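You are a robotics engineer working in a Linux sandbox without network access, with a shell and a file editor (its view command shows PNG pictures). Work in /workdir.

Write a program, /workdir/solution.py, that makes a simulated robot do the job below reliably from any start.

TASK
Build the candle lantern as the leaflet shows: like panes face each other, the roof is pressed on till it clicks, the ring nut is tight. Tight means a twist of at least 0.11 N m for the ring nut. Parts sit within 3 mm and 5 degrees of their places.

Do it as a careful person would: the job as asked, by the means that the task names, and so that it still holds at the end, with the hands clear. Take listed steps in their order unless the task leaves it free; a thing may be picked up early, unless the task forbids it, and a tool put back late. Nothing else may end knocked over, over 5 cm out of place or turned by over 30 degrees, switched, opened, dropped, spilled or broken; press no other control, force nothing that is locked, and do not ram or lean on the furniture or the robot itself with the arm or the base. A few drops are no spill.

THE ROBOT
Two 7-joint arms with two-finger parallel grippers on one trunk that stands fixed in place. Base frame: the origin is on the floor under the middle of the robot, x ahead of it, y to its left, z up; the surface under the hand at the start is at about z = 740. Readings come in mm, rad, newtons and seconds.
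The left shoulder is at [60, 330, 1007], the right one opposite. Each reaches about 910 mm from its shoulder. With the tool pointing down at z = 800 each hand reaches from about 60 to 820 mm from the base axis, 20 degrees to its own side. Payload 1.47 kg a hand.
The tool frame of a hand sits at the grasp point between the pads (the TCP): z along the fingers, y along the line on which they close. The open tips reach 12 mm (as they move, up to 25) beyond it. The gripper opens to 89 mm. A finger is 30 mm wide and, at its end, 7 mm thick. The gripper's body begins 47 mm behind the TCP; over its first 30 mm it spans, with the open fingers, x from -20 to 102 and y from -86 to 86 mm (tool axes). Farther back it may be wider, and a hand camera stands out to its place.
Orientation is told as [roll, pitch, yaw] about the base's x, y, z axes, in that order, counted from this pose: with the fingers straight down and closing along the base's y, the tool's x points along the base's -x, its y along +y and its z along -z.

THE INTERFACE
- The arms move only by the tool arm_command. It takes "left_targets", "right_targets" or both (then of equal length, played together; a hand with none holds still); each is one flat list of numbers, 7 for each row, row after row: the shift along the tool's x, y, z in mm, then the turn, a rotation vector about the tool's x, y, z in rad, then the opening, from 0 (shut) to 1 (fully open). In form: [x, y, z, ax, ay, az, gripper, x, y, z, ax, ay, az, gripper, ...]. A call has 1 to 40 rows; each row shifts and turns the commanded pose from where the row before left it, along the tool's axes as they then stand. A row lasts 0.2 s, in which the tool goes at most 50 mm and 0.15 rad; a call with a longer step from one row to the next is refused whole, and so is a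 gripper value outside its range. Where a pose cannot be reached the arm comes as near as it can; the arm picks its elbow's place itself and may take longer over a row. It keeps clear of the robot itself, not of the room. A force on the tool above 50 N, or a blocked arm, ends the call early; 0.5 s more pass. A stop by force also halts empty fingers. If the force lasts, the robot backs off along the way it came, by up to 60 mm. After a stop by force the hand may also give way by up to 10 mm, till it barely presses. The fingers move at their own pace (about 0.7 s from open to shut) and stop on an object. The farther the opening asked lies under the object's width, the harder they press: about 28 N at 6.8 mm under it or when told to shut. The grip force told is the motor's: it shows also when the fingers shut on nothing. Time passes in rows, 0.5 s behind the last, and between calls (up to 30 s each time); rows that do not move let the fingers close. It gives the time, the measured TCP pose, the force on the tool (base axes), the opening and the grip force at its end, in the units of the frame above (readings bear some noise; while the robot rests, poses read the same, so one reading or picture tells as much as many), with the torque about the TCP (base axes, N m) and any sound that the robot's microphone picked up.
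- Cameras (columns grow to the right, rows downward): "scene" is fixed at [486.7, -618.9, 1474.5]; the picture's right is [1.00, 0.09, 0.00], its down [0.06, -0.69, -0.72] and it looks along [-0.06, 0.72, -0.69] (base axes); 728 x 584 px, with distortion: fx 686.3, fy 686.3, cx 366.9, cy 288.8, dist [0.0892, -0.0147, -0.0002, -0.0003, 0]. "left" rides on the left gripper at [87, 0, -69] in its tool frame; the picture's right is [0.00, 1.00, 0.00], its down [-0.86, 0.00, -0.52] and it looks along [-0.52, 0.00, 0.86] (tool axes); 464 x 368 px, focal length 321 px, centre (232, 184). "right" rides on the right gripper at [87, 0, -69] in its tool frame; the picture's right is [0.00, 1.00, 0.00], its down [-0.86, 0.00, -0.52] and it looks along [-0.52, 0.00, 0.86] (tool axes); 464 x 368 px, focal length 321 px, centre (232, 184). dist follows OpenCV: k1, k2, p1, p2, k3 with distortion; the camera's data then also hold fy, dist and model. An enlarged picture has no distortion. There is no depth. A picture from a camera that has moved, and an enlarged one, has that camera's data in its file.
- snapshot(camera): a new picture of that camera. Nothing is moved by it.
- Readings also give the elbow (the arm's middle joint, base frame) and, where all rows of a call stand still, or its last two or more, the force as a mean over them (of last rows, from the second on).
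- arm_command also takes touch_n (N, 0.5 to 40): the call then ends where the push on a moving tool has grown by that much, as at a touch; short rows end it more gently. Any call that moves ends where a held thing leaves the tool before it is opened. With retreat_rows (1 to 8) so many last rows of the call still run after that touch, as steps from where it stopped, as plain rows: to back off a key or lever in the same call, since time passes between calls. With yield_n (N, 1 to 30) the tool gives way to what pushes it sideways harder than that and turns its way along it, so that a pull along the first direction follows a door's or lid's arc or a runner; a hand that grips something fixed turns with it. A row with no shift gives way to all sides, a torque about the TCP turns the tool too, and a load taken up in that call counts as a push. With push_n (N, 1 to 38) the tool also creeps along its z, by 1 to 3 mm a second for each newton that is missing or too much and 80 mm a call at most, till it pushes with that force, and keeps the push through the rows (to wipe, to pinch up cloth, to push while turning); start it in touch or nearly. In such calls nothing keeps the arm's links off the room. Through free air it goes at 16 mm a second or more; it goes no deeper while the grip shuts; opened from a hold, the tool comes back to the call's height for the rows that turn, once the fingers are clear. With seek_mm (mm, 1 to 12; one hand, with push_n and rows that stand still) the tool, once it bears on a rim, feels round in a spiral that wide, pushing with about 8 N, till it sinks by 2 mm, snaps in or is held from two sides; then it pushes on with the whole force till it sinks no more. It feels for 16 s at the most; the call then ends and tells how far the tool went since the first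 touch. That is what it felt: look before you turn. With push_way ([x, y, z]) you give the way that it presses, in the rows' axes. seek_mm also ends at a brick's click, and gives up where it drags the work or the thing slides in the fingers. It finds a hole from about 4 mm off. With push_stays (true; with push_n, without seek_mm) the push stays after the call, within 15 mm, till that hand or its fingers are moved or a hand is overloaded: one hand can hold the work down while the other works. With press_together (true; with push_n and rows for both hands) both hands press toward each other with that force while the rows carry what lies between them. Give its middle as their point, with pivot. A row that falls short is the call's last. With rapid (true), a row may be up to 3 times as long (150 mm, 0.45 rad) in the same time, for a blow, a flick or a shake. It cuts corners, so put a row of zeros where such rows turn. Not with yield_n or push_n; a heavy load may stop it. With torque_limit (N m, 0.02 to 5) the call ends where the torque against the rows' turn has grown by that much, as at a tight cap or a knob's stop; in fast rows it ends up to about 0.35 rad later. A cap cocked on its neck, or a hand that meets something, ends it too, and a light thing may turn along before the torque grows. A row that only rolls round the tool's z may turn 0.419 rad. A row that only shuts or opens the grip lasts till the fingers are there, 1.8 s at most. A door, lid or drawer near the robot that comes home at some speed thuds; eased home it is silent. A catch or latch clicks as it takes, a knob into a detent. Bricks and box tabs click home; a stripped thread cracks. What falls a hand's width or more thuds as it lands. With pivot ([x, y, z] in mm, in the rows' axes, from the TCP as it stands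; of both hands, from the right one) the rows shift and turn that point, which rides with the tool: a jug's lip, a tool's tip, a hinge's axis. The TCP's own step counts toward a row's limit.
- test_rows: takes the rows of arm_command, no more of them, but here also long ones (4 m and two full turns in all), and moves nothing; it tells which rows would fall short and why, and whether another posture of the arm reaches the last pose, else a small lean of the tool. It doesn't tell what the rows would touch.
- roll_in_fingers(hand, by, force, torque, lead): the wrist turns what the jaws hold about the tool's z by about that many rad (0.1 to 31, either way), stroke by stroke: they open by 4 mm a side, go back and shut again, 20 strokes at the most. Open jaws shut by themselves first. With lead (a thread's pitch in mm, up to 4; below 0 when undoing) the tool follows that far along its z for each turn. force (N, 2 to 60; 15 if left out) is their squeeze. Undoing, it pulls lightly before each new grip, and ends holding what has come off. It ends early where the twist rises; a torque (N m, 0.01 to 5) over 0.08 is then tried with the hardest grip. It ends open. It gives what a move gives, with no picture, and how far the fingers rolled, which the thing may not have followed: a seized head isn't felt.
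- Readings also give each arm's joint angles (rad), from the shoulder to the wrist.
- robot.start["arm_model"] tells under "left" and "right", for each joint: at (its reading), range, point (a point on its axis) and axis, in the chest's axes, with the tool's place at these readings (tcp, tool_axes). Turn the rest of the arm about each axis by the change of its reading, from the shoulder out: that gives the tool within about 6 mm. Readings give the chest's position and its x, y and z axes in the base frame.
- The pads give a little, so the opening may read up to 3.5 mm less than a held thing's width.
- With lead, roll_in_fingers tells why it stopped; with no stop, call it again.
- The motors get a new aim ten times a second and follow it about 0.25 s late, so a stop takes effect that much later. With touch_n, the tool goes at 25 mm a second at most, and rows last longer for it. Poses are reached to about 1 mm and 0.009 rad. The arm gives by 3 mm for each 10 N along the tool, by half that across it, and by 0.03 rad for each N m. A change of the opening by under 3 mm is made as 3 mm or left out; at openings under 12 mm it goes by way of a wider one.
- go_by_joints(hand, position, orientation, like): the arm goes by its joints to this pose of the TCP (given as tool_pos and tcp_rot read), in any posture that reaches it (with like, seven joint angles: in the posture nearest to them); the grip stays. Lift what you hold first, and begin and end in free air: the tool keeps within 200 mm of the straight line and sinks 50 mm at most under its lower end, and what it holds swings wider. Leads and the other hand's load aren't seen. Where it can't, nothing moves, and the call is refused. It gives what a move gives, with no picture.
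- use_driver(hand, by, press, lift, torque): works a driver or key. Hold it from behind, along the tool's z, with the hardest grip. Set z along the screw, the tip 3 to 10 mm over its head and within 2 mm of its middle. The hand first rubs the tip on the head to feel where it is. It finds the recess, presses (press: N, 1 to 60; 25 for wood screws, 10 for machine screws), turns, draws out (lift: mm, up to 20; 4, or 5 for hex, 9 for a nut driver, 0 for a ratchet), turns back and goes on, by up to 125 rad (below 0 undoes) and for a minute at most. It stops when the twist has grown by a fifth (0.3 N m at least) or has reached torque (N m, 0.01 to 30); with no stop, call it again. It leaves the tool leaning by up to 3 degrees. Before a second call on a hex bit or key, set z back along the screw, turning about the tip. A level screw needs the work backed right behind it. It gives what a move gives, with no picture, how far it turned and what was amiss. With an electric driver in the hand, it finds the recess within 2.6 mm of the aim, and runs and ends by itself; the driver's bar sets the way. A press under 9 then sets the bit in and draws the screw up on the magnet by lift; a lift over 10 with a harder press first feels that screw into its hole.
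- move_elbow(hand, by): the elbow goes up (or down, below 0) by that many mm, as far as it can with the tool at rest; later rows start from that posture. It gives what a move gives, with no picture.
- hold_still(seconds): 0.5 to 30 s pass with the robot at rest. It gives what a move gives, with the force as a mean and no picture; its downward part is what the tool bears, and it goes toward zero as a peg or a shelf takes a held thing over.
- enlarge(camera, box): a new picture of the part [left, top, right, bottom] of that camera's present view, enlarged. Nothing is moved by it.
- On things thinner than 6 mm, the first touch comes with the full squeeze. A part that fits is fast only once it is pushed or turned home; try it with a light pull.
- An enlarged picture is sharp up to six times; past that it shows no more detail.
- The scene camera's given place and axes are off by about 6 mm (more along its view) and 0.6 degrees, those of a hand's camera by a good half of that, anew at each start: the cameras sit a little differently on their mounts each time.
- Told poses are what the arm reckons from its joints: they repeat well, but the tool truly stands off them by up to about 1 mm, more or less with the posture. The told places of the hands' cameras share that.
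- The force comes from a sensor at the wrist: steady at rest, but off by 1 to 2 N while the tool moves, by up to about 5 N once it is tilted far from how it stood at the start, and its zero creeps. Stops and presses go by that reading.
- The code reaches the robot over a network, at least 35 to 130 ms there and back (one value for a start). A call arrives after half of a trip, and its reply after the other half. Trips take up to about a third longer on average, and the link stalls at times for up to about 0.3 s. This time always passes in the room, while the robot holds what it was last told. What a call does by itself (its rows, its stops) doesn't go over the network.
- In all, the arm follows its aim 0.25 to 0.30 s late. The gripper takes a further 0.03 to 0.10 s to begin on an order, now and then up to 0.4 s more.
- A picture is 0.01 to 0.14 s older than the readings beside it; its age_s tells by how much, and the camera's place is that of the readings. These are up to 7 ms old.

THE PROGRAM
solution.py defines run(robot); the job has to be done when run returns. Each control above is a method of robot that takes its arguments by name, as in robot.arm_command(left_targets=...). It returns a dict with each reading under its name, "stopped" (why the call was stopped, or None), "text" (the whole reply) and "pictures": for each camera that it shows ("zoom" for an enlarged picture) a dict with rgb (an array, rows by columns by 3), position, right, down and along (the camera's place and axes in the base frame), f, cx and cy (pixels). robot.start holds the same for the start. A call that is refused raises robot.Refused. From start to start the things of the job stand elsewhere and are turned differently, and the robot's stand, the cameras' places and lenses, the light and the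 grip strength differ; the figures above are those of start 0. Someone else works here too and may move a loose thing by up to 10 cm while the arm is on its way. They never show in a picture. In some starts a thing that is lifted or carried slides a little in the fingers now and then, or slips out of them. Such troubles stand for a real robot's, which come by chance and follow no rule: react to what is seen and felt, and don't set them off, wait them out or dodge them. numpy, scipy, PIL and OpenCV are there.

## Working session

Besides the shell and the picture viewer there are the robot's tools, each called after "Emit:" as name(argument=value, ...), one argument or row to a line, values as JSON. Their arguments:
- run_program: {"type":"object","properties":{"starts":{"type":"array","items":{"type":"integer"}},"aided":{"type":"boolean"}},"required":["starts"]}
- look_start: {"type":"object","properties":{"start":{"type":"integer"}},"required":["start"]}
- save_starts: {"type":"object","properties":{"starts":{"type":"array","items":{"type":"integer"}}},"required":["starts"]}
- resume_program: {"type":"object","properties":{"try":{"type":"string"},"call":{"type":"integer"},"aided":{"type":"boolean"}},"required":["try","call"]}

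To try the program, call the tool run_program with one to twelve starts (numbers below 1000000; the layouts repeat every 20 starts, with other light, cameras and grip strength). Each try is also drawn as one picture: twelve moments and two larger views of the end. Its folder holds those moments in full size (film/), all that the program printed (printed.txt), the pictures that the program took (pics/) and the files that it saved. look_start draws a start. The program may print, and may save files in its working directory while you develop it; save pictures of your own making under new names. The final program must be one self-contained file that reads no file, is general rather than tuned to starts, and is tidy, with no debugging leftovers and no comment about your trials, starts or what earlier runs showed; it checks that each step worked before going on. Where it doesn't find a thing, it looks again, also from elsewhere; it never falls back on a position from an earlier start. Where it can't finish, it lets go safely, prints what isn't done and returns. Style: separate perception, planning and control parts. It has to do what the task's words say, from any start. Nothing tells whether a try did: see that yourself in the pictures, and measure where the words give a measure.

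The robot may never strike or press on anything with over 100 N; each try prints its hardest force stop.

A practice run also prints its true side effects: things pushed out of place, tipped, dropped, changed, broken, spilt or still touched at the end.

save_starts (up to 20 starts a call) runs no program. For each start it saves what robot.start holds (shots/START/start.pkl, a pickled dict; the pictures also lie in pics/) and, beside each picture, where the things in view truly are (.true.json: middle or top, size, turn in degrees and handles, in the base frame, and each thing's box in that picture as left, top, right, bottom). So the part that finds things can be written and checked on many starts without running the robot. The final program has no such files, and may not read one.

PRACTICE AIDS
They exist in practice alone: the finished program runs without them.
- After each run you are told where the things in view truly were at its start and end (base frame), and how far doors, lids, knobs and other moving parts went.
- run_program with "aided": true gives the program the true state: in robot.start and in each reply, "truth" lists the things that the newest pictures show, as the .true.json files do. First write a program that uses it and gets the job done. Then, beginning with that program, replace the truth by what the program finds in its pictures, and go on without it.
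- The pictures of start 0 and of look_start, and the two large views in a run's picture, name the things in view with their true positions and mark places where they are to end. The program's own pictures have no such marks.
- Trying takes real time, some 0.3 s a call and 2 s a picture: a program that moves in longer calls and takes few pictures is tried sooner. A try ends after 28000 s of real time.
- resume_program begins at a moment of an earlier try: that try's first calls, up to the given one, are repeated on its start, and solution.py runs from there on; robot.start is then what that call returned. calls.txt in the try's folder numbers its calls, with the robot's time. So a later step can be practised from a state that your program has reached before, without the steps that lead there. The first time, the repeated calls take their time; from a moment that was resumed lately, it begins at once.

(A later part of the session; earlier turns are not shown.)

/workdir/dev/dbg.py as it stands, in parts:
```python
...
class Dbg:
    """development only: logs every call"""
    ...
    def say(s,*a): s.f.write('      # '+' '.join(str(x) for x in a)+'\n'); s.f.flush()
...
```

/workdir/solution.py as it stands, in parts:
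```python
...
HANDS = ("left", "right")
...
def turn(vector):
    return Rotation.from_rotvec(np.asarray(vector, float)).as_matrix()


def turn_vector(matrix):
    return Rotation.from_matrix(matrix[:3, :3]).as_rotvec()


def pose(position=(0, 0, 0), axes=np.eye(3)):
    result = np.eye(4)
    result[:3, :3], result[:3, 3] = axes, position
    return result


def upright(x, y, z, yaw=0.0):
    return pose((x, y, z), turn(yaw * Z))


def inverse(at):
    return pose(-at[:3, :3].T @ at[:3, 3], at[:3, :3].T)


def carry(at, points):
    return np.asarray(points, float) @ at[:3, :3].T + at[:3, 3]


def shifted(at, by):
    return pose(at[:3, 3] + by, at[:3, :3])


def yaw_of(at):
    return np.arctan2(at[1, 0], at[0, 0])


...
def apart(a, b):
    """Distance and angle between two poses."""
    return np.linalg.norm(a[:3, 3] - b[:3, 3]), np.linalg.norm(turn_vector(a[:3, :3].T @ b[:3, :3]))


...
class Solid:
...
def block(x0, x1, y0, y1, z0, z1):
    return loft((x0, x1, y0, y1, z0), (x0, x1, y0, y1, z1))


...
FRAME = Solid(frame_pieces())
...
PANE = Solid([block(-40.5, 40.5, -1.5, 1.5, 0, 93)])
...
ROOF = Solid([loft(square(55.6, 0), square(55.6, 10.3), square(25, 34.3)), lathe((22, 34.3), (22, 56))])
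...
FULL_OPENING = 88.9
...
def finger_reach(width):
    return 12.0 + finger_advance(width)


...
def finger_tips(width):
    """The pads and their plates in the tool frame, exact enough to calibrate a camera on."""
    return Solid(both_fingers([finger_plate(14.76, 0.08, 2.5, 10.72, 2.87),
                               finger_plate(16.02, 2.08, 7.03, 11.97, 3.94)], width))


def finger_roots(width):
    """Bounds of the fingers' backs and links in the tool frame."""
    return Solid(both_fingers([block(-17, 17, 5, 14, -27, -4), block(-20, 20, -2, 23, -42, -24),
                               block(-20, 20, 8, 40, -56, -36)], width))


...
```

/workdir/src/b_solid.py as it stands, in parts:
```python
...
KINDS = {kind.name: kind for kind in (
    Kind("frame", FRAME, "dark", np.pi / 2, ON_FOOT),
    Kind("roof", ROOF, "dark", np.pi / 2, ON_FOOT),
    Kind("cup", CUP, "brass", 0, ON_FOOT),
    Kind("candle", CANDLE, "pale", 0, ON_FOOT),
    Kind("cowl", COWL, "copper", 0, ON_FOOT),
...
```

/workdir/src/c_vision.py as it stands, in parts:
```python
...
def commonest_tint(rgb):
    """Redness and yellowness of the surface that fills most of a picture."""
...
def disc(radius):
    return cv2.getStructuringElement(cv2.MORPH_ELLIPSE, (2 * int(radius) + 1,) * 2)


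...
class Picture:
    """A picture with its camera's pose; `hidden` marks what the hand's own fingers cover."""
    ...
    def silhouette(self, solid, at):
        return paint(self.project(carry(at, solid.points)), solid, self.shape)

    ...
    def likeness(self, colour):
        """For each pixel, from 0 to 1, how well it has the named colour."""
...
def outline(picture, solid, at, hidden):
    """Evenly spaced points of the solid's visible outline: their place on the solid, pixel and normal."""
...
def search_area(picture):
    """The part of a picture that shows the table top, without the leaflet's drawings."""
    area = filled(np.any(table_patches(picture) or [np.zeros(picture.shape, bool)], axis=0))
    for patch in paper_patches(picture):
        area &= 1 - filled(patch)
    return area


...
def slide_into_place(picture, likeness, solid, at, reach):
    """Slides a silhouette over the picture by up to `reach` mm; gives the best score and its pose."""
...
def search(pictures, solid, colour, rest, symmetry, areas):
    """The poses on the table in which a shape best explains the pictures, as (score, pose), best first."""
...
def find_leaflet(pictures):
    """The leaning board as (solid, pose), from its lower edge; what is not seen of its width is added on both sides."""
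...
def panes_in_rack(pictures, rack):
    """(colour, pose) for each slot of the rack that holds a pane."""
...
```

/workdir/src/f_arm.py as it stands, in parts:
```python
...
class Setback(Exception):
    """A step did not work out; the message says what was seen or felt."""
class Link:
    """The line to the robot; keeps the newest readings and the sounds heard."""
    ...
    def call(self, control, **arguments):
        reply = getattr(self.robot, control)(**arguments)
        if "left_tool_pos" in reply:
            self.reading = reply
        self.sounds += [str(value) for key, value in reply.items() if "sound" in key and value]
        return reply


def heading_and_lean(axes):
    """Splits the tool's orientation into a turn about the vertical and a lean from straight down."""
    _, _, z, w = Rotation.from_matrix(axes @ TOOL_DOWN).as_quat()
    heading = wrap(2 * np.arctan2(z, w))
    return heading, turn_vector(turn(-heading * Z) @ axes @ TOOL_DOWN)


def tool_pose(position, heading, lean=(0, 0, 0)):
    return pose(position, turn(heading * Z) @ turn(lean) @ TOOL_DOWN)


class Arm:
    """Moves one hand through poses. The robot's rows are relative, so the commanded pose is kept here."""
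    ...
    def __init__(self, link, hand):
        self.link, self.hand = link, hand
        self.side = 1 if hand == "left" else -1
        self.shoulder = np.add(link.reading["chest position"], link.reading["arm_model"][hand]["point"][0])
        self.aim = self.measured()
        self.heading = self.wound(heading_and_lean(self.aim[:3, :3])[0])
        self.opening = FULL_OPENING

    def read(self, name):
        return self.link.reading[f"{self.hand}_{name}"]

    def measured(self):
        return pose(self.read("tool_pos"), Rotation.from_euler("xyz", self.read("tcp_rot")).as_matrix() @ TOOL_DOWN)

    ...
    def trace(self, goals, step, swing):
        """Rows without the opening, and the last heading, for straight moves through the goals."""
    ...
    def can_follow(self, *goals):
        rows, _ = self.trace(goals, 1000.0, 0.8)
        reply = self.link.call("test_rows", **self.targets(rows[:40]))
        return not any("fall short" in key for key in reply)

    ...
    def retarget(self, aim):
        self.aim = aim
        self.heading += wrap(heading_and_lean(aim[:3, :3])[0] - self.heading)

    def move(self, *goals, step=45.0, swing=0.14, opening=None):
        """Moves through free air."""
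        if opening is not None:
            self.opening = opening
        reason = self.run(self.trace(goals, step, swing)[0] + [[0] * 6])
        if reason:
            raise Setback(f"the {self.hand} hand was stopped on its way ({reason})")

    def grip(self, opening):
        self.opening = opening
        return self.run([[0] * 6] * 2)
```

View /workdir/view/a.png

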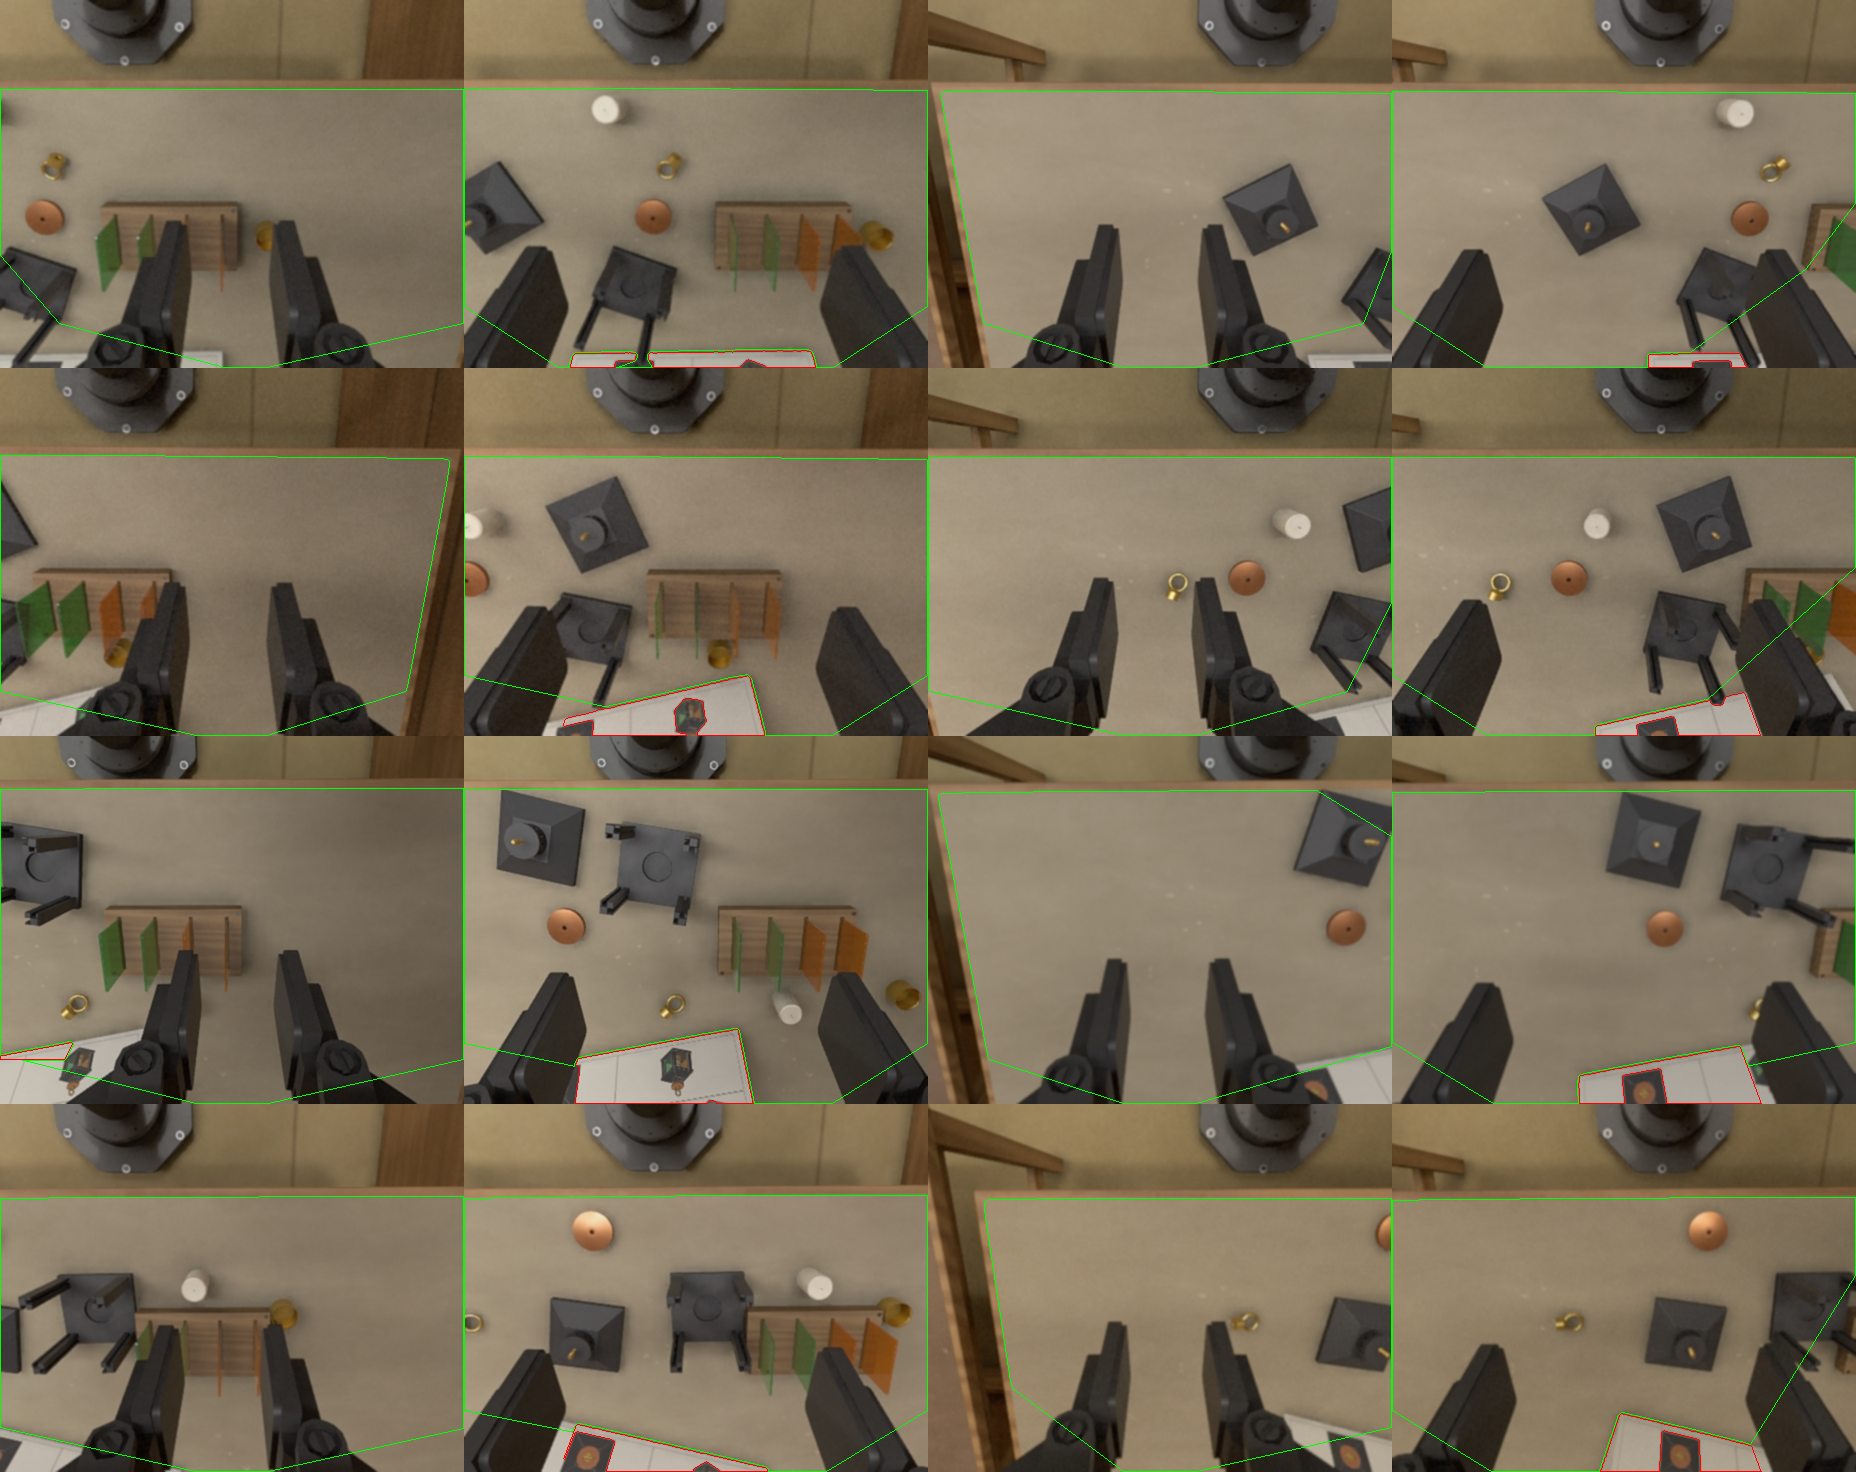

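```bash
cd /workdir && cat > src/d_bench.py <<'E'
# ======================================================================================
# Perception: the hands' cameras, and what is known to stand where
# ======================================================================================

class Eye:
    """The camera on one hand."""

    def __init__(self, link, arm):
        self.link, self.arm = link, arm
        self.lens = link.robot.start["pictures"][arm.hand]
        self.mount, self.tint = CAMERA_MOUNT, None

    def shoot(self, box=None):
        if box is None:
            return self.link.call("snapshot", camera=self.arm.hand)["pictures"][self.arm.hand]
        return self.link.call("enlarge", camera=self.arm.hand, box=[int(edge) for edge in box])["pictures"]["zoom"]

    def look(self, box=None):
        shot = self.shoot(box)
        left, _, right = np.linalg.svd(np.column_stack([shot["right"], shot["down"], shot["along"]]))
        tool = pose(self.arm.read("tool_pos"), left @ right @ CAMERA_MOUNT[:3, :3].T)
        if self.tint is None:
            self.tint = commonest_tint(shot["rgb"].astype(np.float32))
        return Picture(shot, tool, self.mount, self.arm.width, self.tint)

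    def look_at(self, solid, at, margin):
        """An enlarged picture of a shape with `margin` mm round it."""
        seen = carry(inverse(self.arm.measured() @ self.mount), carry(at, solid.points))
        scales = self.lens["f"] / np.maximum(seen[:, 2:], 20.0)
        pixels = seen[:, :2] * scales + (self.lens["cx"], self.lens["cy"])
        low = np.clip((pixels - margin * scales).min(0), 0, PICTURE_SIZE)
        high = np.clip((pixels + margin * scales).max(0), 0, PICTURE_SIZE)
        size = PICTURE_SIZE * np.clip(((high - low) / PICTURE_SIZE).max(), 1 / 6, 1)
        corner = np.clip((low + high - size) / 2, 0, PICTURE_SIZE - size)
        return self.look(None if size[0] > 420 else [*corner, *(corner + size)])


class Thing:
    def __init__(self, kind, at):
        self.kind, self.pose = kind, at

    @property
    def body(self):
        return self.kind.solid, self.pose

    @property
    def middle(self):
        return carry(self.pose, self.kind.solid.middle)


class Bench:
    """The frame with the parts built into it, the loose parts, the rack and the leaflet."""

    def __init__(self):
        self.frame = self.rack = self.leaflet = None
        self.loose = []
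        self.built = []

    def lantern(self):
        """The frame and its parts as (solid, pose) pairs."""
        return [self.frame.body] + [(kind.solid, self.frame.pose @ seat) for kind, seat in self.built]

    def surroundings(self, *without):
        """All but the lantern, as (solid, pose) pairs."""
        things = [thing for thing in self.loose + [self.rack] if thing and thing not in without]
        return [thing.body for thing in things] + ([self.leaflet] if self.leaflet else [])

    def bodies(self, *without):
        return self.lantern() + self.surroundings(*without)

    def loose_one(self, name):
        return next((thing for thing in self.loose if thing.kind.name == name), None)


def cover(picture, bodies):
    """What the fingers and the given (solid, pose) pairs take up in a picture."""
    mask = np.zeros(picture.shape, np.uint8)
    for solid, at in bodies:
        mask |= picture.silhouette(solid, at)
    return picture.hidden | cv2.dilate(mask, disc(1 + picture.focal / 200))


def find_things(pictures, names, known):
    """The best places for the named kinds such that no two share a place, nor one of the `known` bodies'."""
    areas = [search_area(picture) for picture in pictures]

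    def overlap(a, b):
        return any(solid.distance(carry(inverse(at) @ other_at, [other.middle]))[0] < 3
                   for (solid, at), (other, other_at) in ((a, b), (b, a)))

    choices = []
    for kind in map(KINDS.get, names):
        candidates = []
        for score, at in search(pictures, kind.solid, kind.colour, kind.rest, kind.symmetry, areas):
            taken = known + [thing.body for _, thing in candidates]
            if score > 0.3 and len(candidates) < 3 and not any(overlap((kind.solid, at), body) for body in taken):
                candidates.append((score, Thing(kind, at)))
        choices.append(candidates + [(0.0, None)])
    things = [thing for candidates in choices for _, thing in candidates if thing]
    clashes = {pair for pair in itertools.combinations(things, 2) if overlap(pair[0].body, pair[1].body)}
    best = max((choice for choice in itertools.product(*choices)
                if clashes.isdisjoint(itertools.combinations([thing for _, thing in choice], 2))),
               key=lambda choice: sum(score for score, _ in choice))
    return {thing.kind.name: thing for _, thing in best if thing}


def in_front_of(picture, body, bodies):
    """Those of the bodies that stand nearer to the camera than the given one."""
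    def distance(solid, at):
        return np.linalg.norm((carry(at, solid.middle) - picture.camera[:3, 3])[:2])
    return [other for other in bodies if distance(*other) < distance(*body)]


def measure_on_table(eye, thing, others):
    """Fits a standing part in a close picture of the place where it is expected."""
    solid, colour = thing.kind.solid, thing.kind.colour
    picture = eye.look_at(solid, thing.pose, 14)
    score, at = slide_into_place(picture, picture.likeness(colour), solid, thing.pose, 9)
    if score < 0.25:
        return Fit(thing.pose, 0.0, 0)
    hidden = cover(picture, in_front_of(picture, thing.body, others))
    spread = (5, 5, 0.7, 0, 0, 0.15 if thing.kind.symmetry else 0)
    return fit_outlines([(picture, solid, hidden)], at, colour, spread, 3.0, about=pose(carry(at, solid.middle)))


def measure_in_hand(eye, kind, in_hand):
    """Fits a held part, which can only have slid or turned in the plane of the pads. The pose is in the tool frame."""
    picture = eye.look_at(kind.solid, eye.arm.measured() @ in_hand, 8)
    fit = fit_outlines([(picture, kind.solid, picture.hidden)], picture.tool @ in_hand, kind.colour,
                       (2, 0.1, 2, 0, 0.03, 0), 3.0, about=picture.tool)
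    return fit._replace(pose=inverse(picture.tool) @ fit.pose)


def measure_lantern(eye, bench, held, reach):
    """Fits the frame, or the roof once that is on, past the `held` bodies."""
    frame = bench.frame.pose
    roof = [seat for kind, seat in bench.built if kind.name == "roof"]
    solid = Solid([carry(roof[0], piece) for piece in ROOF.pieces]) if roof else FRAME
    picture = eye.look_at(solid, frame, 10 + reach)
    parts = [(kind.solid, frame @ seat) for kind, seat in bench.built if (seat[2, 3] > 120 if roof else kind.solid is not PANE)]
    hidden = cover(picture, held + parts + in_front_of(picture, bench.frame.body, bench.surroundings()))
    return fit_outlines([(picture, solid, hidden)], frame, "dark", (reach, reach, 0.7, 0, 0, reach / 50), reach)


E
cat > src/e_plan.py <<'E'
# ======================================================================================
# Planning: grasps, seats, clearance and routes
# ======================================================================================

# width between the pads, opening on approach, height of the finger tips above the part's foot
Grasp = namedtuple("Grasp", "width opening tips")
GRASPS = {"cup": Grasp(40.1, 58.0, 13.0), "candle": Grasp(34.0, 52.0, 32.0), "roof": Grasp(44.0, 64.0, 37.0),
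          "orange pane": Grasp(3.0, 24.0, 67.0), "green pane": Grasp(3.0, 24.0, 67.0),
          "cowl": Grasp(56.1, 72.0, 1.8), "nut": Grasp(22.0, 38.0, 2.0)}

# heights of a part's foot in the frame: when it is home, and where it first meets something on its way in
Seat = namedtuple("Seat", "home mouth")
SEATS = {"cup": Seat(7.0, 11.8), "candle": Seat(9.0, 35.0), "roof": Seat(100.0, 108.0),
         "orange pane": Seat(10.0, 108.0), "green pane": Seat(10.0, 108.0),
         "cowl": Seat(156.0, 176.0), "nut": Seat(168.0, 176.0)}
PANE_OFFSET = 46.05
QUARTERS = np.arange(4) * np.pi / 2
REACH = 730.0


def cloud(points, spacing=9.0):
    """Points all over the box that holds the given ones."""
    low, high = points.min(0), points.max(0)
    grid = np.array(list(itertools.product(*(np.linspace(a, b, 2 + int((b - a) / spacing)) for a, b in zip(low, high)))))
    return grid[np.any((grid == low) | (grid == high), axis=1)]


HAND_BODY = np.vstack([cloud(block(68, 103, -16, 16, -95, -46)), cloud(block(20, 72, -16, 16, -100, -60), 14),
                       cloud(block(-38, 38, -55, 55, -170, -77), 14), cloud(block(-55, 55, -55, 55, -280, -170), 28)])


def hand_cloud(opening):
    """Points all over the gripper and its camera, in the tool frame."""
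    links = block(-20, 20, -opening / 2 - 42, opening / 2 + 42, -77, -47)
    fingers = finger_tips(opening).pieces + finger_roots(opening).pieces
    return np.vstack([HAND_BODY, cloud(links, 14)] + [cloud(piece) for piece in fingers])


def clearance(points, bodies):
    """The least distance between the points and the (solid, pose) pairs."""
    least = 100.0
    for solid, at in bodies:
        local = carry(inverse(at), points)
        near = np.all((local > solid.points.min(0) - least) & (local < solid.points.max(0) + least), axis=1)
        if near.any():
            least = max(min(least, solid.distance(local[near]).min()), 0.0)
    return least


def grasps_of(thing):
    """(tool pose, the part's pose in the tool frame) for every way to take a part from above."""
    kind, grasp = thing.kind, GRASPS[thing.kind.name]
    yaw = yaw_of(thing.pose)
    headings = yaw + np.arange(0, 2 * np.pi, kind.symmetry or np.pi / 12)
    position = thing.pose[:3, 3] + (grasp.tips + finger_reach(grasp.width)) * Z
    return [tool_pose(position, heading) for heading in headings]


def pose_in_hand(kind):
    """Where a part sits in the tool frame when it was taken as planned."""
    grasp = GRASPS[kind.name]
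    return inverse(tool_pose((grasp.tips + finger_reach(grasp.width)) * Z, 0.0))


def seats_of(kind, built):
    """The poses in the frame in which a part may end."""
    home = SEATS[kind.name].home
    if kind.solid is not PANE:
        return [upright(0, 0, home, yaw) for yaw in QUARTERS]
    sides = [turn(yaw * Z) @ Y * PANE_OFFSET for yaw in QUARTERS]
    panes = [(other, seat[:2, 3]) for other, seat in built if other.solid is PANE]

    def free(side):
        gaps = [(other is kind, np.linalg.norm(side[:2] - place)) for other, place in panes]
        return all(gap > 80 if alike else 40 < gap < 80 for alike, gap in gaps)

    return [upright(side[0], side[1], home, yaw + flip) for side, yaw in zip(sides, QUARTERS) if free(side)
            for flip in (0, np.pi)]


def wrist_turn(arm, tool):
    """How far the wrist is wound up from its stop at this pose, roughly."""
    offset = tool[:3, 3] - arm.shoulder
    return arm.side * (arm.wound(heading_and_lean(tool[:3, :3])[0]) - np.arctan2(offset[1], offset[0]))


def merit(arm, tool, opening, bodies):
    """Room round the hand counts most, then an easy posture."""
    distance = np.linalg.norm((tool[:3, 3] - arm.shoulder)[:2])
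    wound = wrist_turn(arm, tool)
    if distance > REACH or not 0.0 < wound < 5.6:
        return -np.inf
    room = clearance(carry(tool, hand_cloud(opening)), bodies)
    return min(room, 8) * 4 + min(room, 22) - 2.0 * abs(wound - 0.9) - distance / 60 - max(distance - 640, 0) / 6


def best_reachable(arm, tools, opening, bodies, hover):
    """(merit, index) of the best tool pose that the arm reaches from `hover` mm above, with some to spare."""
    merits = [merit(arm, tool, opening, bodies) for tool in tools]
    for index in np.argsort(merits)[::-1][:6]:
        tool = tools[index]
        outward = (tool[:3, 3] - arm.shoulder) * (1, 1, 0)
        above = shifted(tool, hover * Z + 4 * outward / np.linalg.norm(outward))
        rolled = [tool @ pose(axes=turn(angle * Z)) for angle in (0.1, -0.1)]
        if np.isfinite(merits[index]) and arm.can_follow(above, *rolled):
            return merits[index], index
    return None


def route(arm, goal, opening, cargo, bodies):
    """Waypoints up, across and down to the goal, no higher than the things below call for."""
    start = arm.aim
    points = np.vstack([hand_cloud(opening)] + [carry(at, cloud(solid.points)) for solid, at in cargo])
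    rows, _ = arm.trace([shifted(goal, (start[2, 3] - goal[2, 3]) * Z)], 25.0, 0.25)
    level = list(itertools.accumulate(rows, lambda at, row: at @ pose(row[:3], turn(row[3:])), initial=start))

    def room(height):
        return min(clearance(carry(shifted(at, (height - at[2, 3]) * Z), points), bodies) for at in level)

    heights = np.arange(max(start[2, 3], goal[2, 3]), max(start[2, 3], goal[2, 3], 1100) + 1, 10.0)
    height = next((height for height in heights if room(height) > 18), None) or max(heights, key=room)
    return [shifted(start, (height - start[2, 3]) * Z), shifted(goal, (height - goal[2, 3]) * Z), goal]


E
python3 - <<'E'
s=open('/workdir/src/f_arm.py').read()
s=s.replace('''    def grip(self, opening):
        self.opening = opening
        return self.run([[0] * 6] * 2)
''','''    def settle(self, goal):
        """Moves to a nearby pose and takes out what the arm is then off by."""
        self.move(goal, step=20.0)
        for _ in range(2):
            distance, angle = apart(goal, self.measured())
            if distance < 0.5 and angle < 0.005:
                break
            self.retarget(self.measured())
            self.move(goal)

    def feel(self, goal, force, step):
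        """Moves toward a pose till the push has grown by `force`. Tells whether something was met."""
        return self.run(self.trace([goal], step, 0.05)[0], touch_n=force) is not None

    def grip(self, opening):
        self.opening = opening
        return self.run([[0] * 6] * 2)
''')
s=s.replace('''        self.opening = FULL_OPENING

    def read''','''        self.opening = FULL_OPENING
        self.eye = Eye(link, self)

    def read''')
open('/workdir/src/f_arm.py','w').write(s)
E
cat > src/g_job.py <<'E'
# ======================================================================================
# Control: the job
# ======================================================================================

class Builder:
    def __init__(self, robot):
        self.link = Link(robot)
        self.arms = [Arm(self.link, hand) for hand in HANDS]
        self.bench = Bench()

    # ---- getting about and looking round

    @staticmethod
    def rest_pose(arm):
        return tool_pose((340, arm.side * 470, 1020), arm.side * 0.6, (0, 0.25, 0))

    def travel(self, arm, goal, opening=None, cargo=()):
        opening = arm.opening if opening is None else opening
        bodies = self.bench.bodies() if self.bench.frame else []
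        up, across, down = route(arm, goal, max(opening, arm.opening), cargo, bodies)
        arm.move(up, across, down, opening=opening, step=30.0 if cargo else 45.0)

    def park(self, arm):
        if apart(arm.aim, self.rest_pose(arm))[0] > 20:
            self.travel(arm, self.rest_pose(arm))

    def call_up(self, arm):
        for other in self.arms:
            if other is not arm:
                self.park(other)

    def calibrate(self, arm):
        arm.move(self.rest_pose(arm), opening=FULL_OPENING)
        shots = [(arm.eye.shoot(box), arm.width) for box in ((0, 215, 193, 368), (271, 215, 464, 368))]
        arm.grip(36.0)
        arm.grip(36.0)
        fit = calibrate(shots + [(arm.eye.shoot((116, 184, 348, 368)), arm.width)])
        arm.eye.mount = fit.pose

    def survey(self):
        pictures = []
        for arm in self.arms:
            for y, opening in ((330, 14.0), (130, FULL_OPENING)):
                self.travel(arm, tool_pose((370, arm.side * y, 1120), arm.side * (y - 130) / 1500, (0, 0.26, 0)), opening)
                pictures.append(arm.eye.look())
            self.park(arm)
        found = find_things(pictures, ["rack", "frame", "roof", "cup", "candle", "cowl", "nut"], [])
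        bench = self.bench
        bench.frame, bench.rack, bench.leaflet = found.pop("frame"), found.pop("rack"), find_leaflet(pictures)
        bench.loose = list(found.values()) + [Thing(KINDS[f"{colour} pane"], at) for colour, at in panes_in_rack(pictures, bench.rack.pose)]

    # ---- taking a part and setting it in

    def choose(self, thing):
        kind, bench, grasp = thing.kind, self.bench, GRASPS[thing.kind.name]
        seats = seats_of(kind, bench.built)
        places = [bench.frame.pose @ seat @ inverse(pose_in_hand(kind)) for seat in seats]
        rise = SEATS[kind.name].mouth - SEATS[kind.name].home
        options = []
        for arm in self.arms:
            pick = best_reachable(arm, grasps_of(thing), grasp.opening, bench.bodies(thing), 80)
            place = pick and best_reachable(arm, places, grasp.width + 14, bench.surroundings(thing), max(rise, 108 - SEATS[kind.name].home) + 20)
            if place:
                options.append((pick[0] + place[0], arm, pick[1], seats[place[1]]))
        LOG.say('options', [(round(o[0], 1), o[1].hand, o[2]) for o in options])
        return max(options, key=lambda option: option[0])[1:]

    def take(self, arm, thing, index):
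        kind, grasp = thing.kind, GRASPS[thing.kind.name]
        aside = pose((0, 30 if kind.solid is PANE else 0, -80))
        self.travel(arm, grasps_of(thing)[index] @ aside, FULL_OPENING if kind.solid is PANE else grasp.opening)
        fit = measure_on_table(arm.eye, thing, self.bench.bodies(thing))
        if fit.quality < 0.4:
            raise Setback(f"the {kind.name} is not where it was")
        thing.pose = fit.pose
        tool = grasps_of(thing)[index]
        arm.move(shifted(tool, 45 * Z), opening=grasp.opening)
        if arm.feel(tool, 5.0, 5.0):
            raise Setback("touched")
        arm.grip(max(grasp.width - 9, 0.0))
        if abs(arm.width - grasp.width + 1.5) > 3:
            raise Setback("wrong width")
        self.bench.loose.remove(thing)
        return pose_in_hand(kind)

    def set_in(self, arm, kind, in_hand, seat):
        bench, heights, grasp = self.bench, SEATS[kind.name], GRASPS[kind.name]

        def tool_at(height):
            return shifted(bench.frame.pose @ seat, (height - heights.home) * Z) @ inverse(in_hand)

        def look(reach):
            nonlocal in_hand
            fit = measure_in_hand(arm.eye, kind, in_hand)
            LOG.say('in hand', (inverse(pose_in_hand(kind)) @ fit.pose)[:3, 3])
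            in_hand = fit.pose
            fit = measure_lantern(arm.eye, bench, [(kind.solid, arm.measured() @ in_hand)], reach)
            bench.frame.pose = fit.pose

        self.travel(arm, tool_at(max(heights.mouth, 108) + 20), cargo=[(kind.solid, in_hand)])
        look(6.0)
        arm.settle(tool_at(heights.mouth + 7))
        look(2.0)
        arm.settle(tool_at(heights.mouth + 4))
        touched = arm.feel(tool_at(heights.mouth - 5), 4.0, 1.0) or arm.feel(tool_at(heights.home + 5), 8.0, 4.0) if heights.mouth - heights.home > 12 else False
        touched = touched or arm.feel(tool_at(heights.home - 8), 5.0, 1.0)
        LOG.say('contact', kind.name, touched, (inverse(bench.frame.pose) @ arm.measured() @ in_hand)[:3, 3])
        if kind.name == "roof":
            for push in (10, 20, 30, 38):
                arm.run([[0] * 6] * 6, push_n=push)
                LOG.say('pushed', push, (inverse(bench.frame.pose) @ arm.measured() @ in_hand)[:3, 3], self.link.reading["text"])
        arm.grip(grasp.width + 14)
        bench.built.append((kind, seat))
        arm.move(shifted(arm.aim, 70 * Z))
        arm.eye.look()

    def build(self):
        for arm in self.arms:
            self.calibrate(arm)
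        self.survey()
        for name in ("cup", "candle", "orange pane", "orange pane", "green pane", "green pane", "roof", "cowl"):
            LOG.say('=====', name)
            thing = self.bench.loose_one(name)
            arm, index, seat = self.choose(thing)
            self.call_up(arm)
            self.set_in(arm, thing.kind, self.take(arm, thing, index), seat)
        for arm in self.arms:
            self.park(arm)


def run(robot):
    Builder(robot).build()
E
cat >> dev/dbg.py <<'E'
_run=run; _fit=fit_outlines
def _overlay(p,so,at0,at,hid):
    im=(255*(np.clip(p.rgb,0,255)/255)**.7).astype(np.uint8).copy()
    im[hid>0]=(im[hid>0]*.75+np.array([0,0,50])).astype(np.uint8)
    for a,c in ((at0,(255,0,255)),(at,(0,255,255))):
        for q in outline(p,so,a,hid)[1]: cv2.circle(im,(int(q[0]*16),int(q[1]*16)),8 if a is at0 else 12,c,-1,cv2.LINE_AA,4)
    return im
def fit_outlines(sightings,at,colour,spread,reach,about=None,tolerance=0.35):
    f=_fit(sightings,at,colour,spread,reach,about,tolerance)
    if sightings[0][0].tint is not None:
        import sys
        who=sys._getframe(1).f_code.co_name; ab=pose(at[:3,3]) if about is None else about; d=inverse(ab)@f.pose@inverse(at)@ab
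        LOG.say(f'fit {who} {colour} q{f.quality:.2f} n{f.count} d{d[:3,3]} r{np.degrees(turn_vector(d))} at{f.pose[:3,3]} yaw{np.degrees(yaw_of(f.pose)):.1f}')
        im=np.hstack([_overlay(p,so,at,f.pose,h) for p,so,h in sightings])
        cv2.putText(im,f'{LOG.n} {who[8:]} q{f.quality:.2f}',(4,16),0,.55,(255,255,0),1,cv2.LINE_AA); LOG.k=LOG.__dict__.get('k',0)+1
        cv2.imwrite(f'fit_{LOG.n:04d}_{LOG.k:03d}.jpg',im[:,:,::-1],[1,88])
    return f
def run(robot):
    import traceback
    try: _run(Dbg(robot))
    except Exception:
        LOG.say(traceback.format_exc()); print(traceback.format_exc()[-700:])
E
cat > mk.sh <<'E'
#!/bin/bash
# mk.sh [extra dev files]: development build;  mk.sh final: the program alone
cd /workdir
if [ "$1" = final ]; then cat src/*.py > solution.py; else cat src/*.py dev/dbg.py "$@" > solution.py; fi
python3 -m py_compile solution.py && wc -l solution.py
E
chmod +x mk.sh; ./mk.sh
```

```text
1161 solution.py
```

Emit:
run_program(
  starts=[0],
  aided=true,
)

```text
start 0: the program ran to its end; ended at 42 s after 32 calls; force stops 0; side effects: none; picture: runs/006_start0/film.png
truly, at the start (base frame, mm): lantern frame middle [506.0, 11.0, 794.0], turned 123.0 degrees; votive cup middle [387.0, 96.0, 754.0], turned -173.0 degrees; votive candle middle [357.0, 21.0, 767.0], turned 155.0 degrees; orange glass pane middle [474.0, 288.0, 792.0], turned 0.0 degrees; green glass pane middle [474.0, 184.0, 792.0], turned 0.0 degrees; orange glass pane middle [474.0, 236.0, 792.0], turned 0.0 degrees; green glass pane middle [474.0, 132.0, 792.0], turned 0.0 degrees; copper cowl middle [334.0, -99.0, 746.0], turned 159.0 degrees; lantern roof middle [455.0, -146.0, 778.0], turned 173.0 degrees; ring nut middle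 [303.0, -190.0, 748.0], turned -139.0 degrees; leaflet middle [771.0, -38.0, 873.0], turned -73.0 degrees
truly, at the end (base frame, mm): lantern frame middle [506.0, 11.0, 794.0], turned 123.0 degrees; votive cup middle [435.0, -27.0, 761.0], turned 19.0 degrees; votive candle middle [357.0, 21.0, 767.0], turned 155.0 degrees; orange glass pane middle [474.0, 288.0, 792.0], turned 0.0 degrees; green glass pane middle [474.0, 184.0, 792.0], turned 0.0 degrees; orange glass pane middle [474.0, 236.0, 792.0], turned 0.0 degrees; green glass pane middle [474.0, 132.0, 792.0], turned 0.0 degrees; copper cowl middle [334.0, -99.0, 746.0], turned 159.0 degrees; lantern roof middle [455.0, -146.0, 778.0], turned 173.0 degrees; ring nut middle [303.0, -190.0, 748.0], turned -139.0 degrees; leaflet middle [771.0, -38.0, 873.0], turned -73.0 degrees
ile "solution.py", line 1078, in set_in
    self.travel(arm, tool_at(max(heights.mouth, 108) + 20), cargo=[(kind.solid, in_hand)])
    ~~~~~~~~~~~^^^^^^^^^^^^^^^^^^^^^^^^^^^^^^^^^^^^^^^^^^^^^^^^^^^^^^^^^^^^^^^^^^^^^^^^^^^
  File "solution.py", line 999, in travel
    arm.move(up, across, down, opening=opening, step=30.0 if cargo else 45.0)
    ~~~~~~~~^^^^^^^^^^^^^^^^^^^^^^^^^^^^^^^^^^^^^^^^^^^^^^^^^^^^^^^^^^^^^^^^^
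  File "solution.py", line 958, in move
    raise Setback(f"the {self.hand} hand was stopped on its way ({reason})")
<run_path>.Setback: the left hand was stopped on its way (stopped in row 12 (left hand): the held thing left the tool; the commanded pose is now the measured one)
```

```bash
cd /workdir && wc -l src/*.py dev/dbg.py solution.py; cut -c1-260 runs/006_start0/log.txt | sed -n 18,50p; ls runs/006_start0
```

```text
    69 src/a_head.py
   118 src/b_solid.py
   386 src/c_vision.py
   144 src/d_bench.py
   124 src/e_plan.py
   137 src/f_arm.py
   132 src/g_job.py
    51 dev/dbg.py
  1161 solution.py
  2322 total
18 21.4 arm_command  Rx9 [369.9, -330.4, 1120.6] [0.0, 0.256, -0.133] F[0.1, 0.1, 0.1] T[-0.03, 0.0, 0.01] w13.7/0.0 q7 -2.548
19  snapshot {'camera': 'right'}
20 24.3 arm_command  Rx8 [369.8, -130.0, 1120.3] [-0.002, 0.262, 0.0] F[-0.3, 0.4, -0.7] T[-0.06, -0.02, 0.02] w88.8/0.1 q7 -2.482
21  snapshot {'camera': 'right'}
22 27.5 arm_command  Rx13 [340.0, -469.9, 1020.4] [0.002, 0.251, -0.599] F[-0.3, 0.0, 0.0] T[0.0, -0.04, 0.0] w88.8/0.0 q7 -2.356
      # ===== cup
23  test_rows  Lx3 {'every row is in reach': ''}
24  test_rows  Lx3 {'every row is in reach': ''}
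25  test_rows  Rx4 {'every row is in reach': ''}
26  test_rows  Rx3 {'every row is in reach': ''}
      # options [(np.float64(81.9), 'left', np.int64(2)), (np.float64(78.0), 'right', np.int64(2))]
27 34.0 arm_command  Lx15 [386.3, 95.9, 857.3] [-0.002, 0.004, 0.526] F[0.1, 0.1, 0.1] T[-0.01, 0.01, -0.02] w58.0/0.1 q7 -2.0
28  enlarge {'camera': 'left', 'box': [155, 93, 319, 223]}
      # fit measure_on_table brass q0.99 n175 d[-0.31 -0.06  0.23] r[-0.  0. -0.] at[387.29  95.31 740.23] yaw-0.0
29 35.0 arm_command  Lx2 [387.2, 95.1, 822.6] [-0.002, 0.005, 0.526] F[0.2, -0.1, -0.2] T[0.01, 0.03, -0.02] w58.0/0.1 q7 -2.0
30 37.4 arm_command {'touch_n': 5.0} Lx9 [387.1, 95.0, 777.4] [-0.002, 0.005, 0.526] F[-0.2, 0.1, -0.1] T[-0.02, -0.03, -0.01] w58.0/0.0 q7 -2.002
31 38.8 arm_command  Lx2 [387.2, 95.2, 777.9] [-0.002, 0.005, 0.526] F[0.3, -0.1, 0.3] T[-0.01, 0.04, -0.01] w40.4/23.8 q7 -2.002
32 41.7 arm_command  Lx12 [506.6, 10.0, 905.3] [-0.005, 0.002, 0.583] F[0.1, 0.1, 0.1] T[-0.01, 0.02, -0.01] w30.8/0.1 q7 -1.95 STOP stopped in row 12 (left hand): the held thing left the tool; the commanded pose is now the measured one {'heard': 'thud', 'stop
      # Traceback (most recent call last):
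  File "solution.py", line 1159, in run
    try: _run(Dbg(robot))
         ~~~~^^^^^^^^^^^^
  File "solution.py", line 1110, in run
    Builder(robot).build()
    ~~~~~~~~~~~~~~~~~~~~^^
  File "solution.py", line 1104, in build
    self.set_in(arm, thing.kind, self.take(arm, thing, index), seat)
    ~~~~~~~~~~~^^^^^^^^^^^^^^^^^^^^^^^^^^^^^^^^^^^^^^^^^^^^^^^^^^^^^
  File "solution.py", line 1078, in set_in
    self.travel(arm, tool_at(max(heights.mouth, 108) + 20), cargo=[(kind.solid, in_hand)])
    ~~~~~~~~~~~^^^^^^^^^^^^^^^^^^^^^^^^^^^^^^^^^^^^^^^^^^^^^^^^^^^^^^^^^^^^^^^^^^^^^^^^^^^
  File "solution.py", line 999, in travel
    arm.move(up, across, down, opening=opening, step=30.0 if cargo else 45.0)
calls.txt
film
film.png
fit_0028_001.jpg
log.txt
p002.pkl
p003.pkl
p006.pkl
p008.pkl
p009.pkl
p012.pkl
p014.pkl
p016.pkl
p019.pkl
p021.pkl
p028.pkl
pics
printed.txt
solution.py
start.pkl
```

View /workdir/runs/006_start0/film.png

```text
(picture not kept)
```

```bash
cd /workdir && grep -n "^32 " runs/006_start0/log.txt | cut -c240-; python3 - <<'E'
s=open('/workdir/src/g_job.py').read()
s=s.replace('''            self.set_in(arm, thing.kind, self.take(arm, thing, index), seat)
''','''            try:
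                self.set_in(arm, thing.kind, self.take(arm, thing, index), seat)
            except Setback as setback:
                print(name, setback)
                LOG.say("SETBACK", name, setback)
                if thing in self.bench.loose:
                    self.bench.loose.remove(thing)
                arm.eye.look()
                arm.grip(arm.opening + 20)
                arm.move(shifted(arm.aim, 60 * Z))
                arm.eye.look()
''')
open('/workdir/src/g_job.py','w').write(s)
s=open('/workdir/src/f_arm.py').read()
s=s.replace('''self.sounds += [str(value) for key, value in reply.items() if "sound" in key and value]''','''self.sounds += [reply["heard"]] if reply.get("heard") else []''')
open('/workdir/src/f_arm.py','w').write(s)
E
./mk.sh
```

```text
 {'heard': 'thud', 'stopped in row 12 (left hand)': 'the held thing left the tool; the commanded pose is now the measured one'}
1171 solution.py
```

Emit:
run_program(
  starts=[0,1,4],
  aided=true,
)

```text
start 0: the program ran to its end; ended at 258 s after 235 calls; force stops 0; side effects: none; picture: runs/007_start0/film.png
truly, at the start (base frame, mm): lantern frame middle [506.0, 11.0, 794.0], turned 123.0 degrees; votive cup middle [387.0, 96.0, 754.0], turned -173.0 degrees; votive candle middle [357.0, 21.0, 767.0], turned 155.0 degrees; orange glass pane middle [474.0, 288.0, 792.0], turned 0.0 degrees; green glass pane middle [474.0, 184.0, 792.0], turned 0.0 degrees; orange glass pane middle [474.0, 236.0, 792.0], turned 0.0 degrees; green glass pane middle [474.0, 132.0, 792.0], turned 0.0 degrees; copper cowl middle [334.0, -99.0, 746.0], turned 159.0 degrees; lantern roof middle [455.0, -146.0, 778.0], turned 173.0 degrees; ring nut middle [303.0, -190.0,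 748.0], turned -139.0 degrees; leaflet middle [771.0, -38.0, 873.0], turned -73.0 degrees
truly, at the end (base frame, mm): lantern frame middle [507.0, 9.0, 794.0], turned 123.0 degrees; orange glass pane middle [533.0, -29.0, 798.0], turned 33.0 degrees; green glass pane middle [469.0, -16.0, 798.0], turned 123.0 degrees; copper cowl middle [391.0, -163.0, 746.0], turned 150.0 degrees; lantern roof middle [507.0, 9.0, 878.0], turned 123.0 degrees; ring nut middle [303.0, -190.0, 748.0], turned -139.0 degrees
roof the left hand was stopped on its way (the arm fell short)

start 1: the program ran to its end; ended at 291 s after 239 calls; force stops 0; side effects: none; picture: runs/007_start1/film.png
truly, at the start (base frame, mm): lantern frame middle [435.0, -139.0, 794.0], turned 112.0 degrees; votive cup middle [336.0, 177.0, 754.0], turned -31.0 degrees; votive candle middle [321.0, 78.0, 767.0], turned -43.0 degrees; orange glass pane middle [424.0, 188.0, 792.0], turned 0.0 degrees; green glass pane middle [424.0, 84.0, 792.0], turned 0.0 degrees; orange glass pane middle [424.0, 136.0, 792.0], turned 0.0 degrees; green glass pane middle [424.0, 32.0, 792.0], turned 0.0 degrees; copper cowl middle [292.0, -8.0, 746.0], turned 16.0 degrees; lantern roof middle [280.0, -227.0, 778.0], turned 4.0 degrees; ring nut middle [445.0, -314.0, 748.0], turned -160.0 degrees; leaflet middle [673.0, -64.0, 873.0], turned -96.0 degrees
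truly, at the end (base frame, mm): lantern frame middle [435.0, -142.0, 794.0], turned 112.0 degrees; orange glass pane middle [452.0, -184.0, 798.0], turned 22.0 degrees; green glass pane middle [391.0, -159.0, 798.0], turned 112.0 degrees; copper cowl middle [434.0, -142.0, 902.0], turned 38.0 degrees; lantern roof middle [435.0, -142.0, 878.0], turned 22.0 degrees; ring nut middle [445.0, -314.0, 748.0], turned -160.0 degrees
roof the left hand was stopped on its way (the arm fell short)

start 4: the program ran to its end; ended at 88 s after 89 calls; force stops 0; side effects: none; picture: runs/007_start4/film.png
truly, at the start (base frame, mm): lantern frame middle [455.0, 30.0, 794.0], turned 66.0 degrees; votive cup middle [530.0, -114.0, 754.0], turned -38.0 degrees; votive candle middle [295.0, 150.0, 767.0], turned 75.0 degrees; orange glass pane middle [474.0, 288.0, 792.0], turned 0.0 degrees; green glass pane middle [474.0, 184.0, 792.0], turned 0.0 degrees; orange glass pane middle [474.0, 236.0, 792.0], turned 0.0 degrees; green glass pane middle [474.0, 132.0, 792.0], turned 0.0 degrees; copper cowl middle [433.0, -282.0, 746.0], turned -3.0 degrees; lantern roof middle [349.0, -155.0, 778.0], turned 70.0 degrees; ring nut middle [331.0, 19.0, 748.0], turned -32.0 degrees
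truly, at the end (base frame, mm): lantern frame middle [455.0, 30.0, 794.0], turned 66.0 degrees; votive cup middle [455.0, 30.0, 760.0], turned -33.0 degrees; votive candle middle [455.0, 29.0, 776.0], turned 32.0 degrees; orange glass pane middle [474.0, 288.0, 792.0], turned 0.0 degrees; green glass pane middle [474.0, 184.0, 792.0], turned 0.0 degrees; orange glass pane middle [474.0, 236.0, 792.0], turned 0.0 degrees; green glass pane middle [474.0, 132.0, 792.0], turned 0.0 degrees; copper cowl middle [433.0, -282.0, 746.0], turned -3.0 degrees; lantern roof middle [349.0, -155.0, 778.0], turned 70.0 degrees; ring nut middle [331.0, 19.0, 748.0], turned -32.0 degrees; leaflet middle [741.0, 53.0, 873.0], turned -90.0 degrees
orange pane the right hand was stopped on its way (the arm fell short)
 ({reason})")
<run_path>.Setback: the right hand was stopped on its way (the arm fell short)

During handling of the above exception, another exception occurred:

Traceback (most recent call last):
  File "solution.py", line 1169, in run
    try: _run(Dbg(robot))
         ~~~~^^^^^^^^^^^^
  File "solution.py", line 1120, in run
    Builder(robot).build()
    ~~~~~~~~~~~~~~~~~~~~^^
  File "solution.py", line 1113, in build
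    arm.move(shifted(arm.aim, 60 * Z))
    ~~~~~~~~^^^^^^^^^^^^^^^^^^^^^^^^^^
  File "solution.py", line 958, in move
    raise Setback(f"the {self.hand} hand was stopped on its way ({reason})")
<run_path>.Setback: the right hand was stopped on its way (the arm fell short)
```

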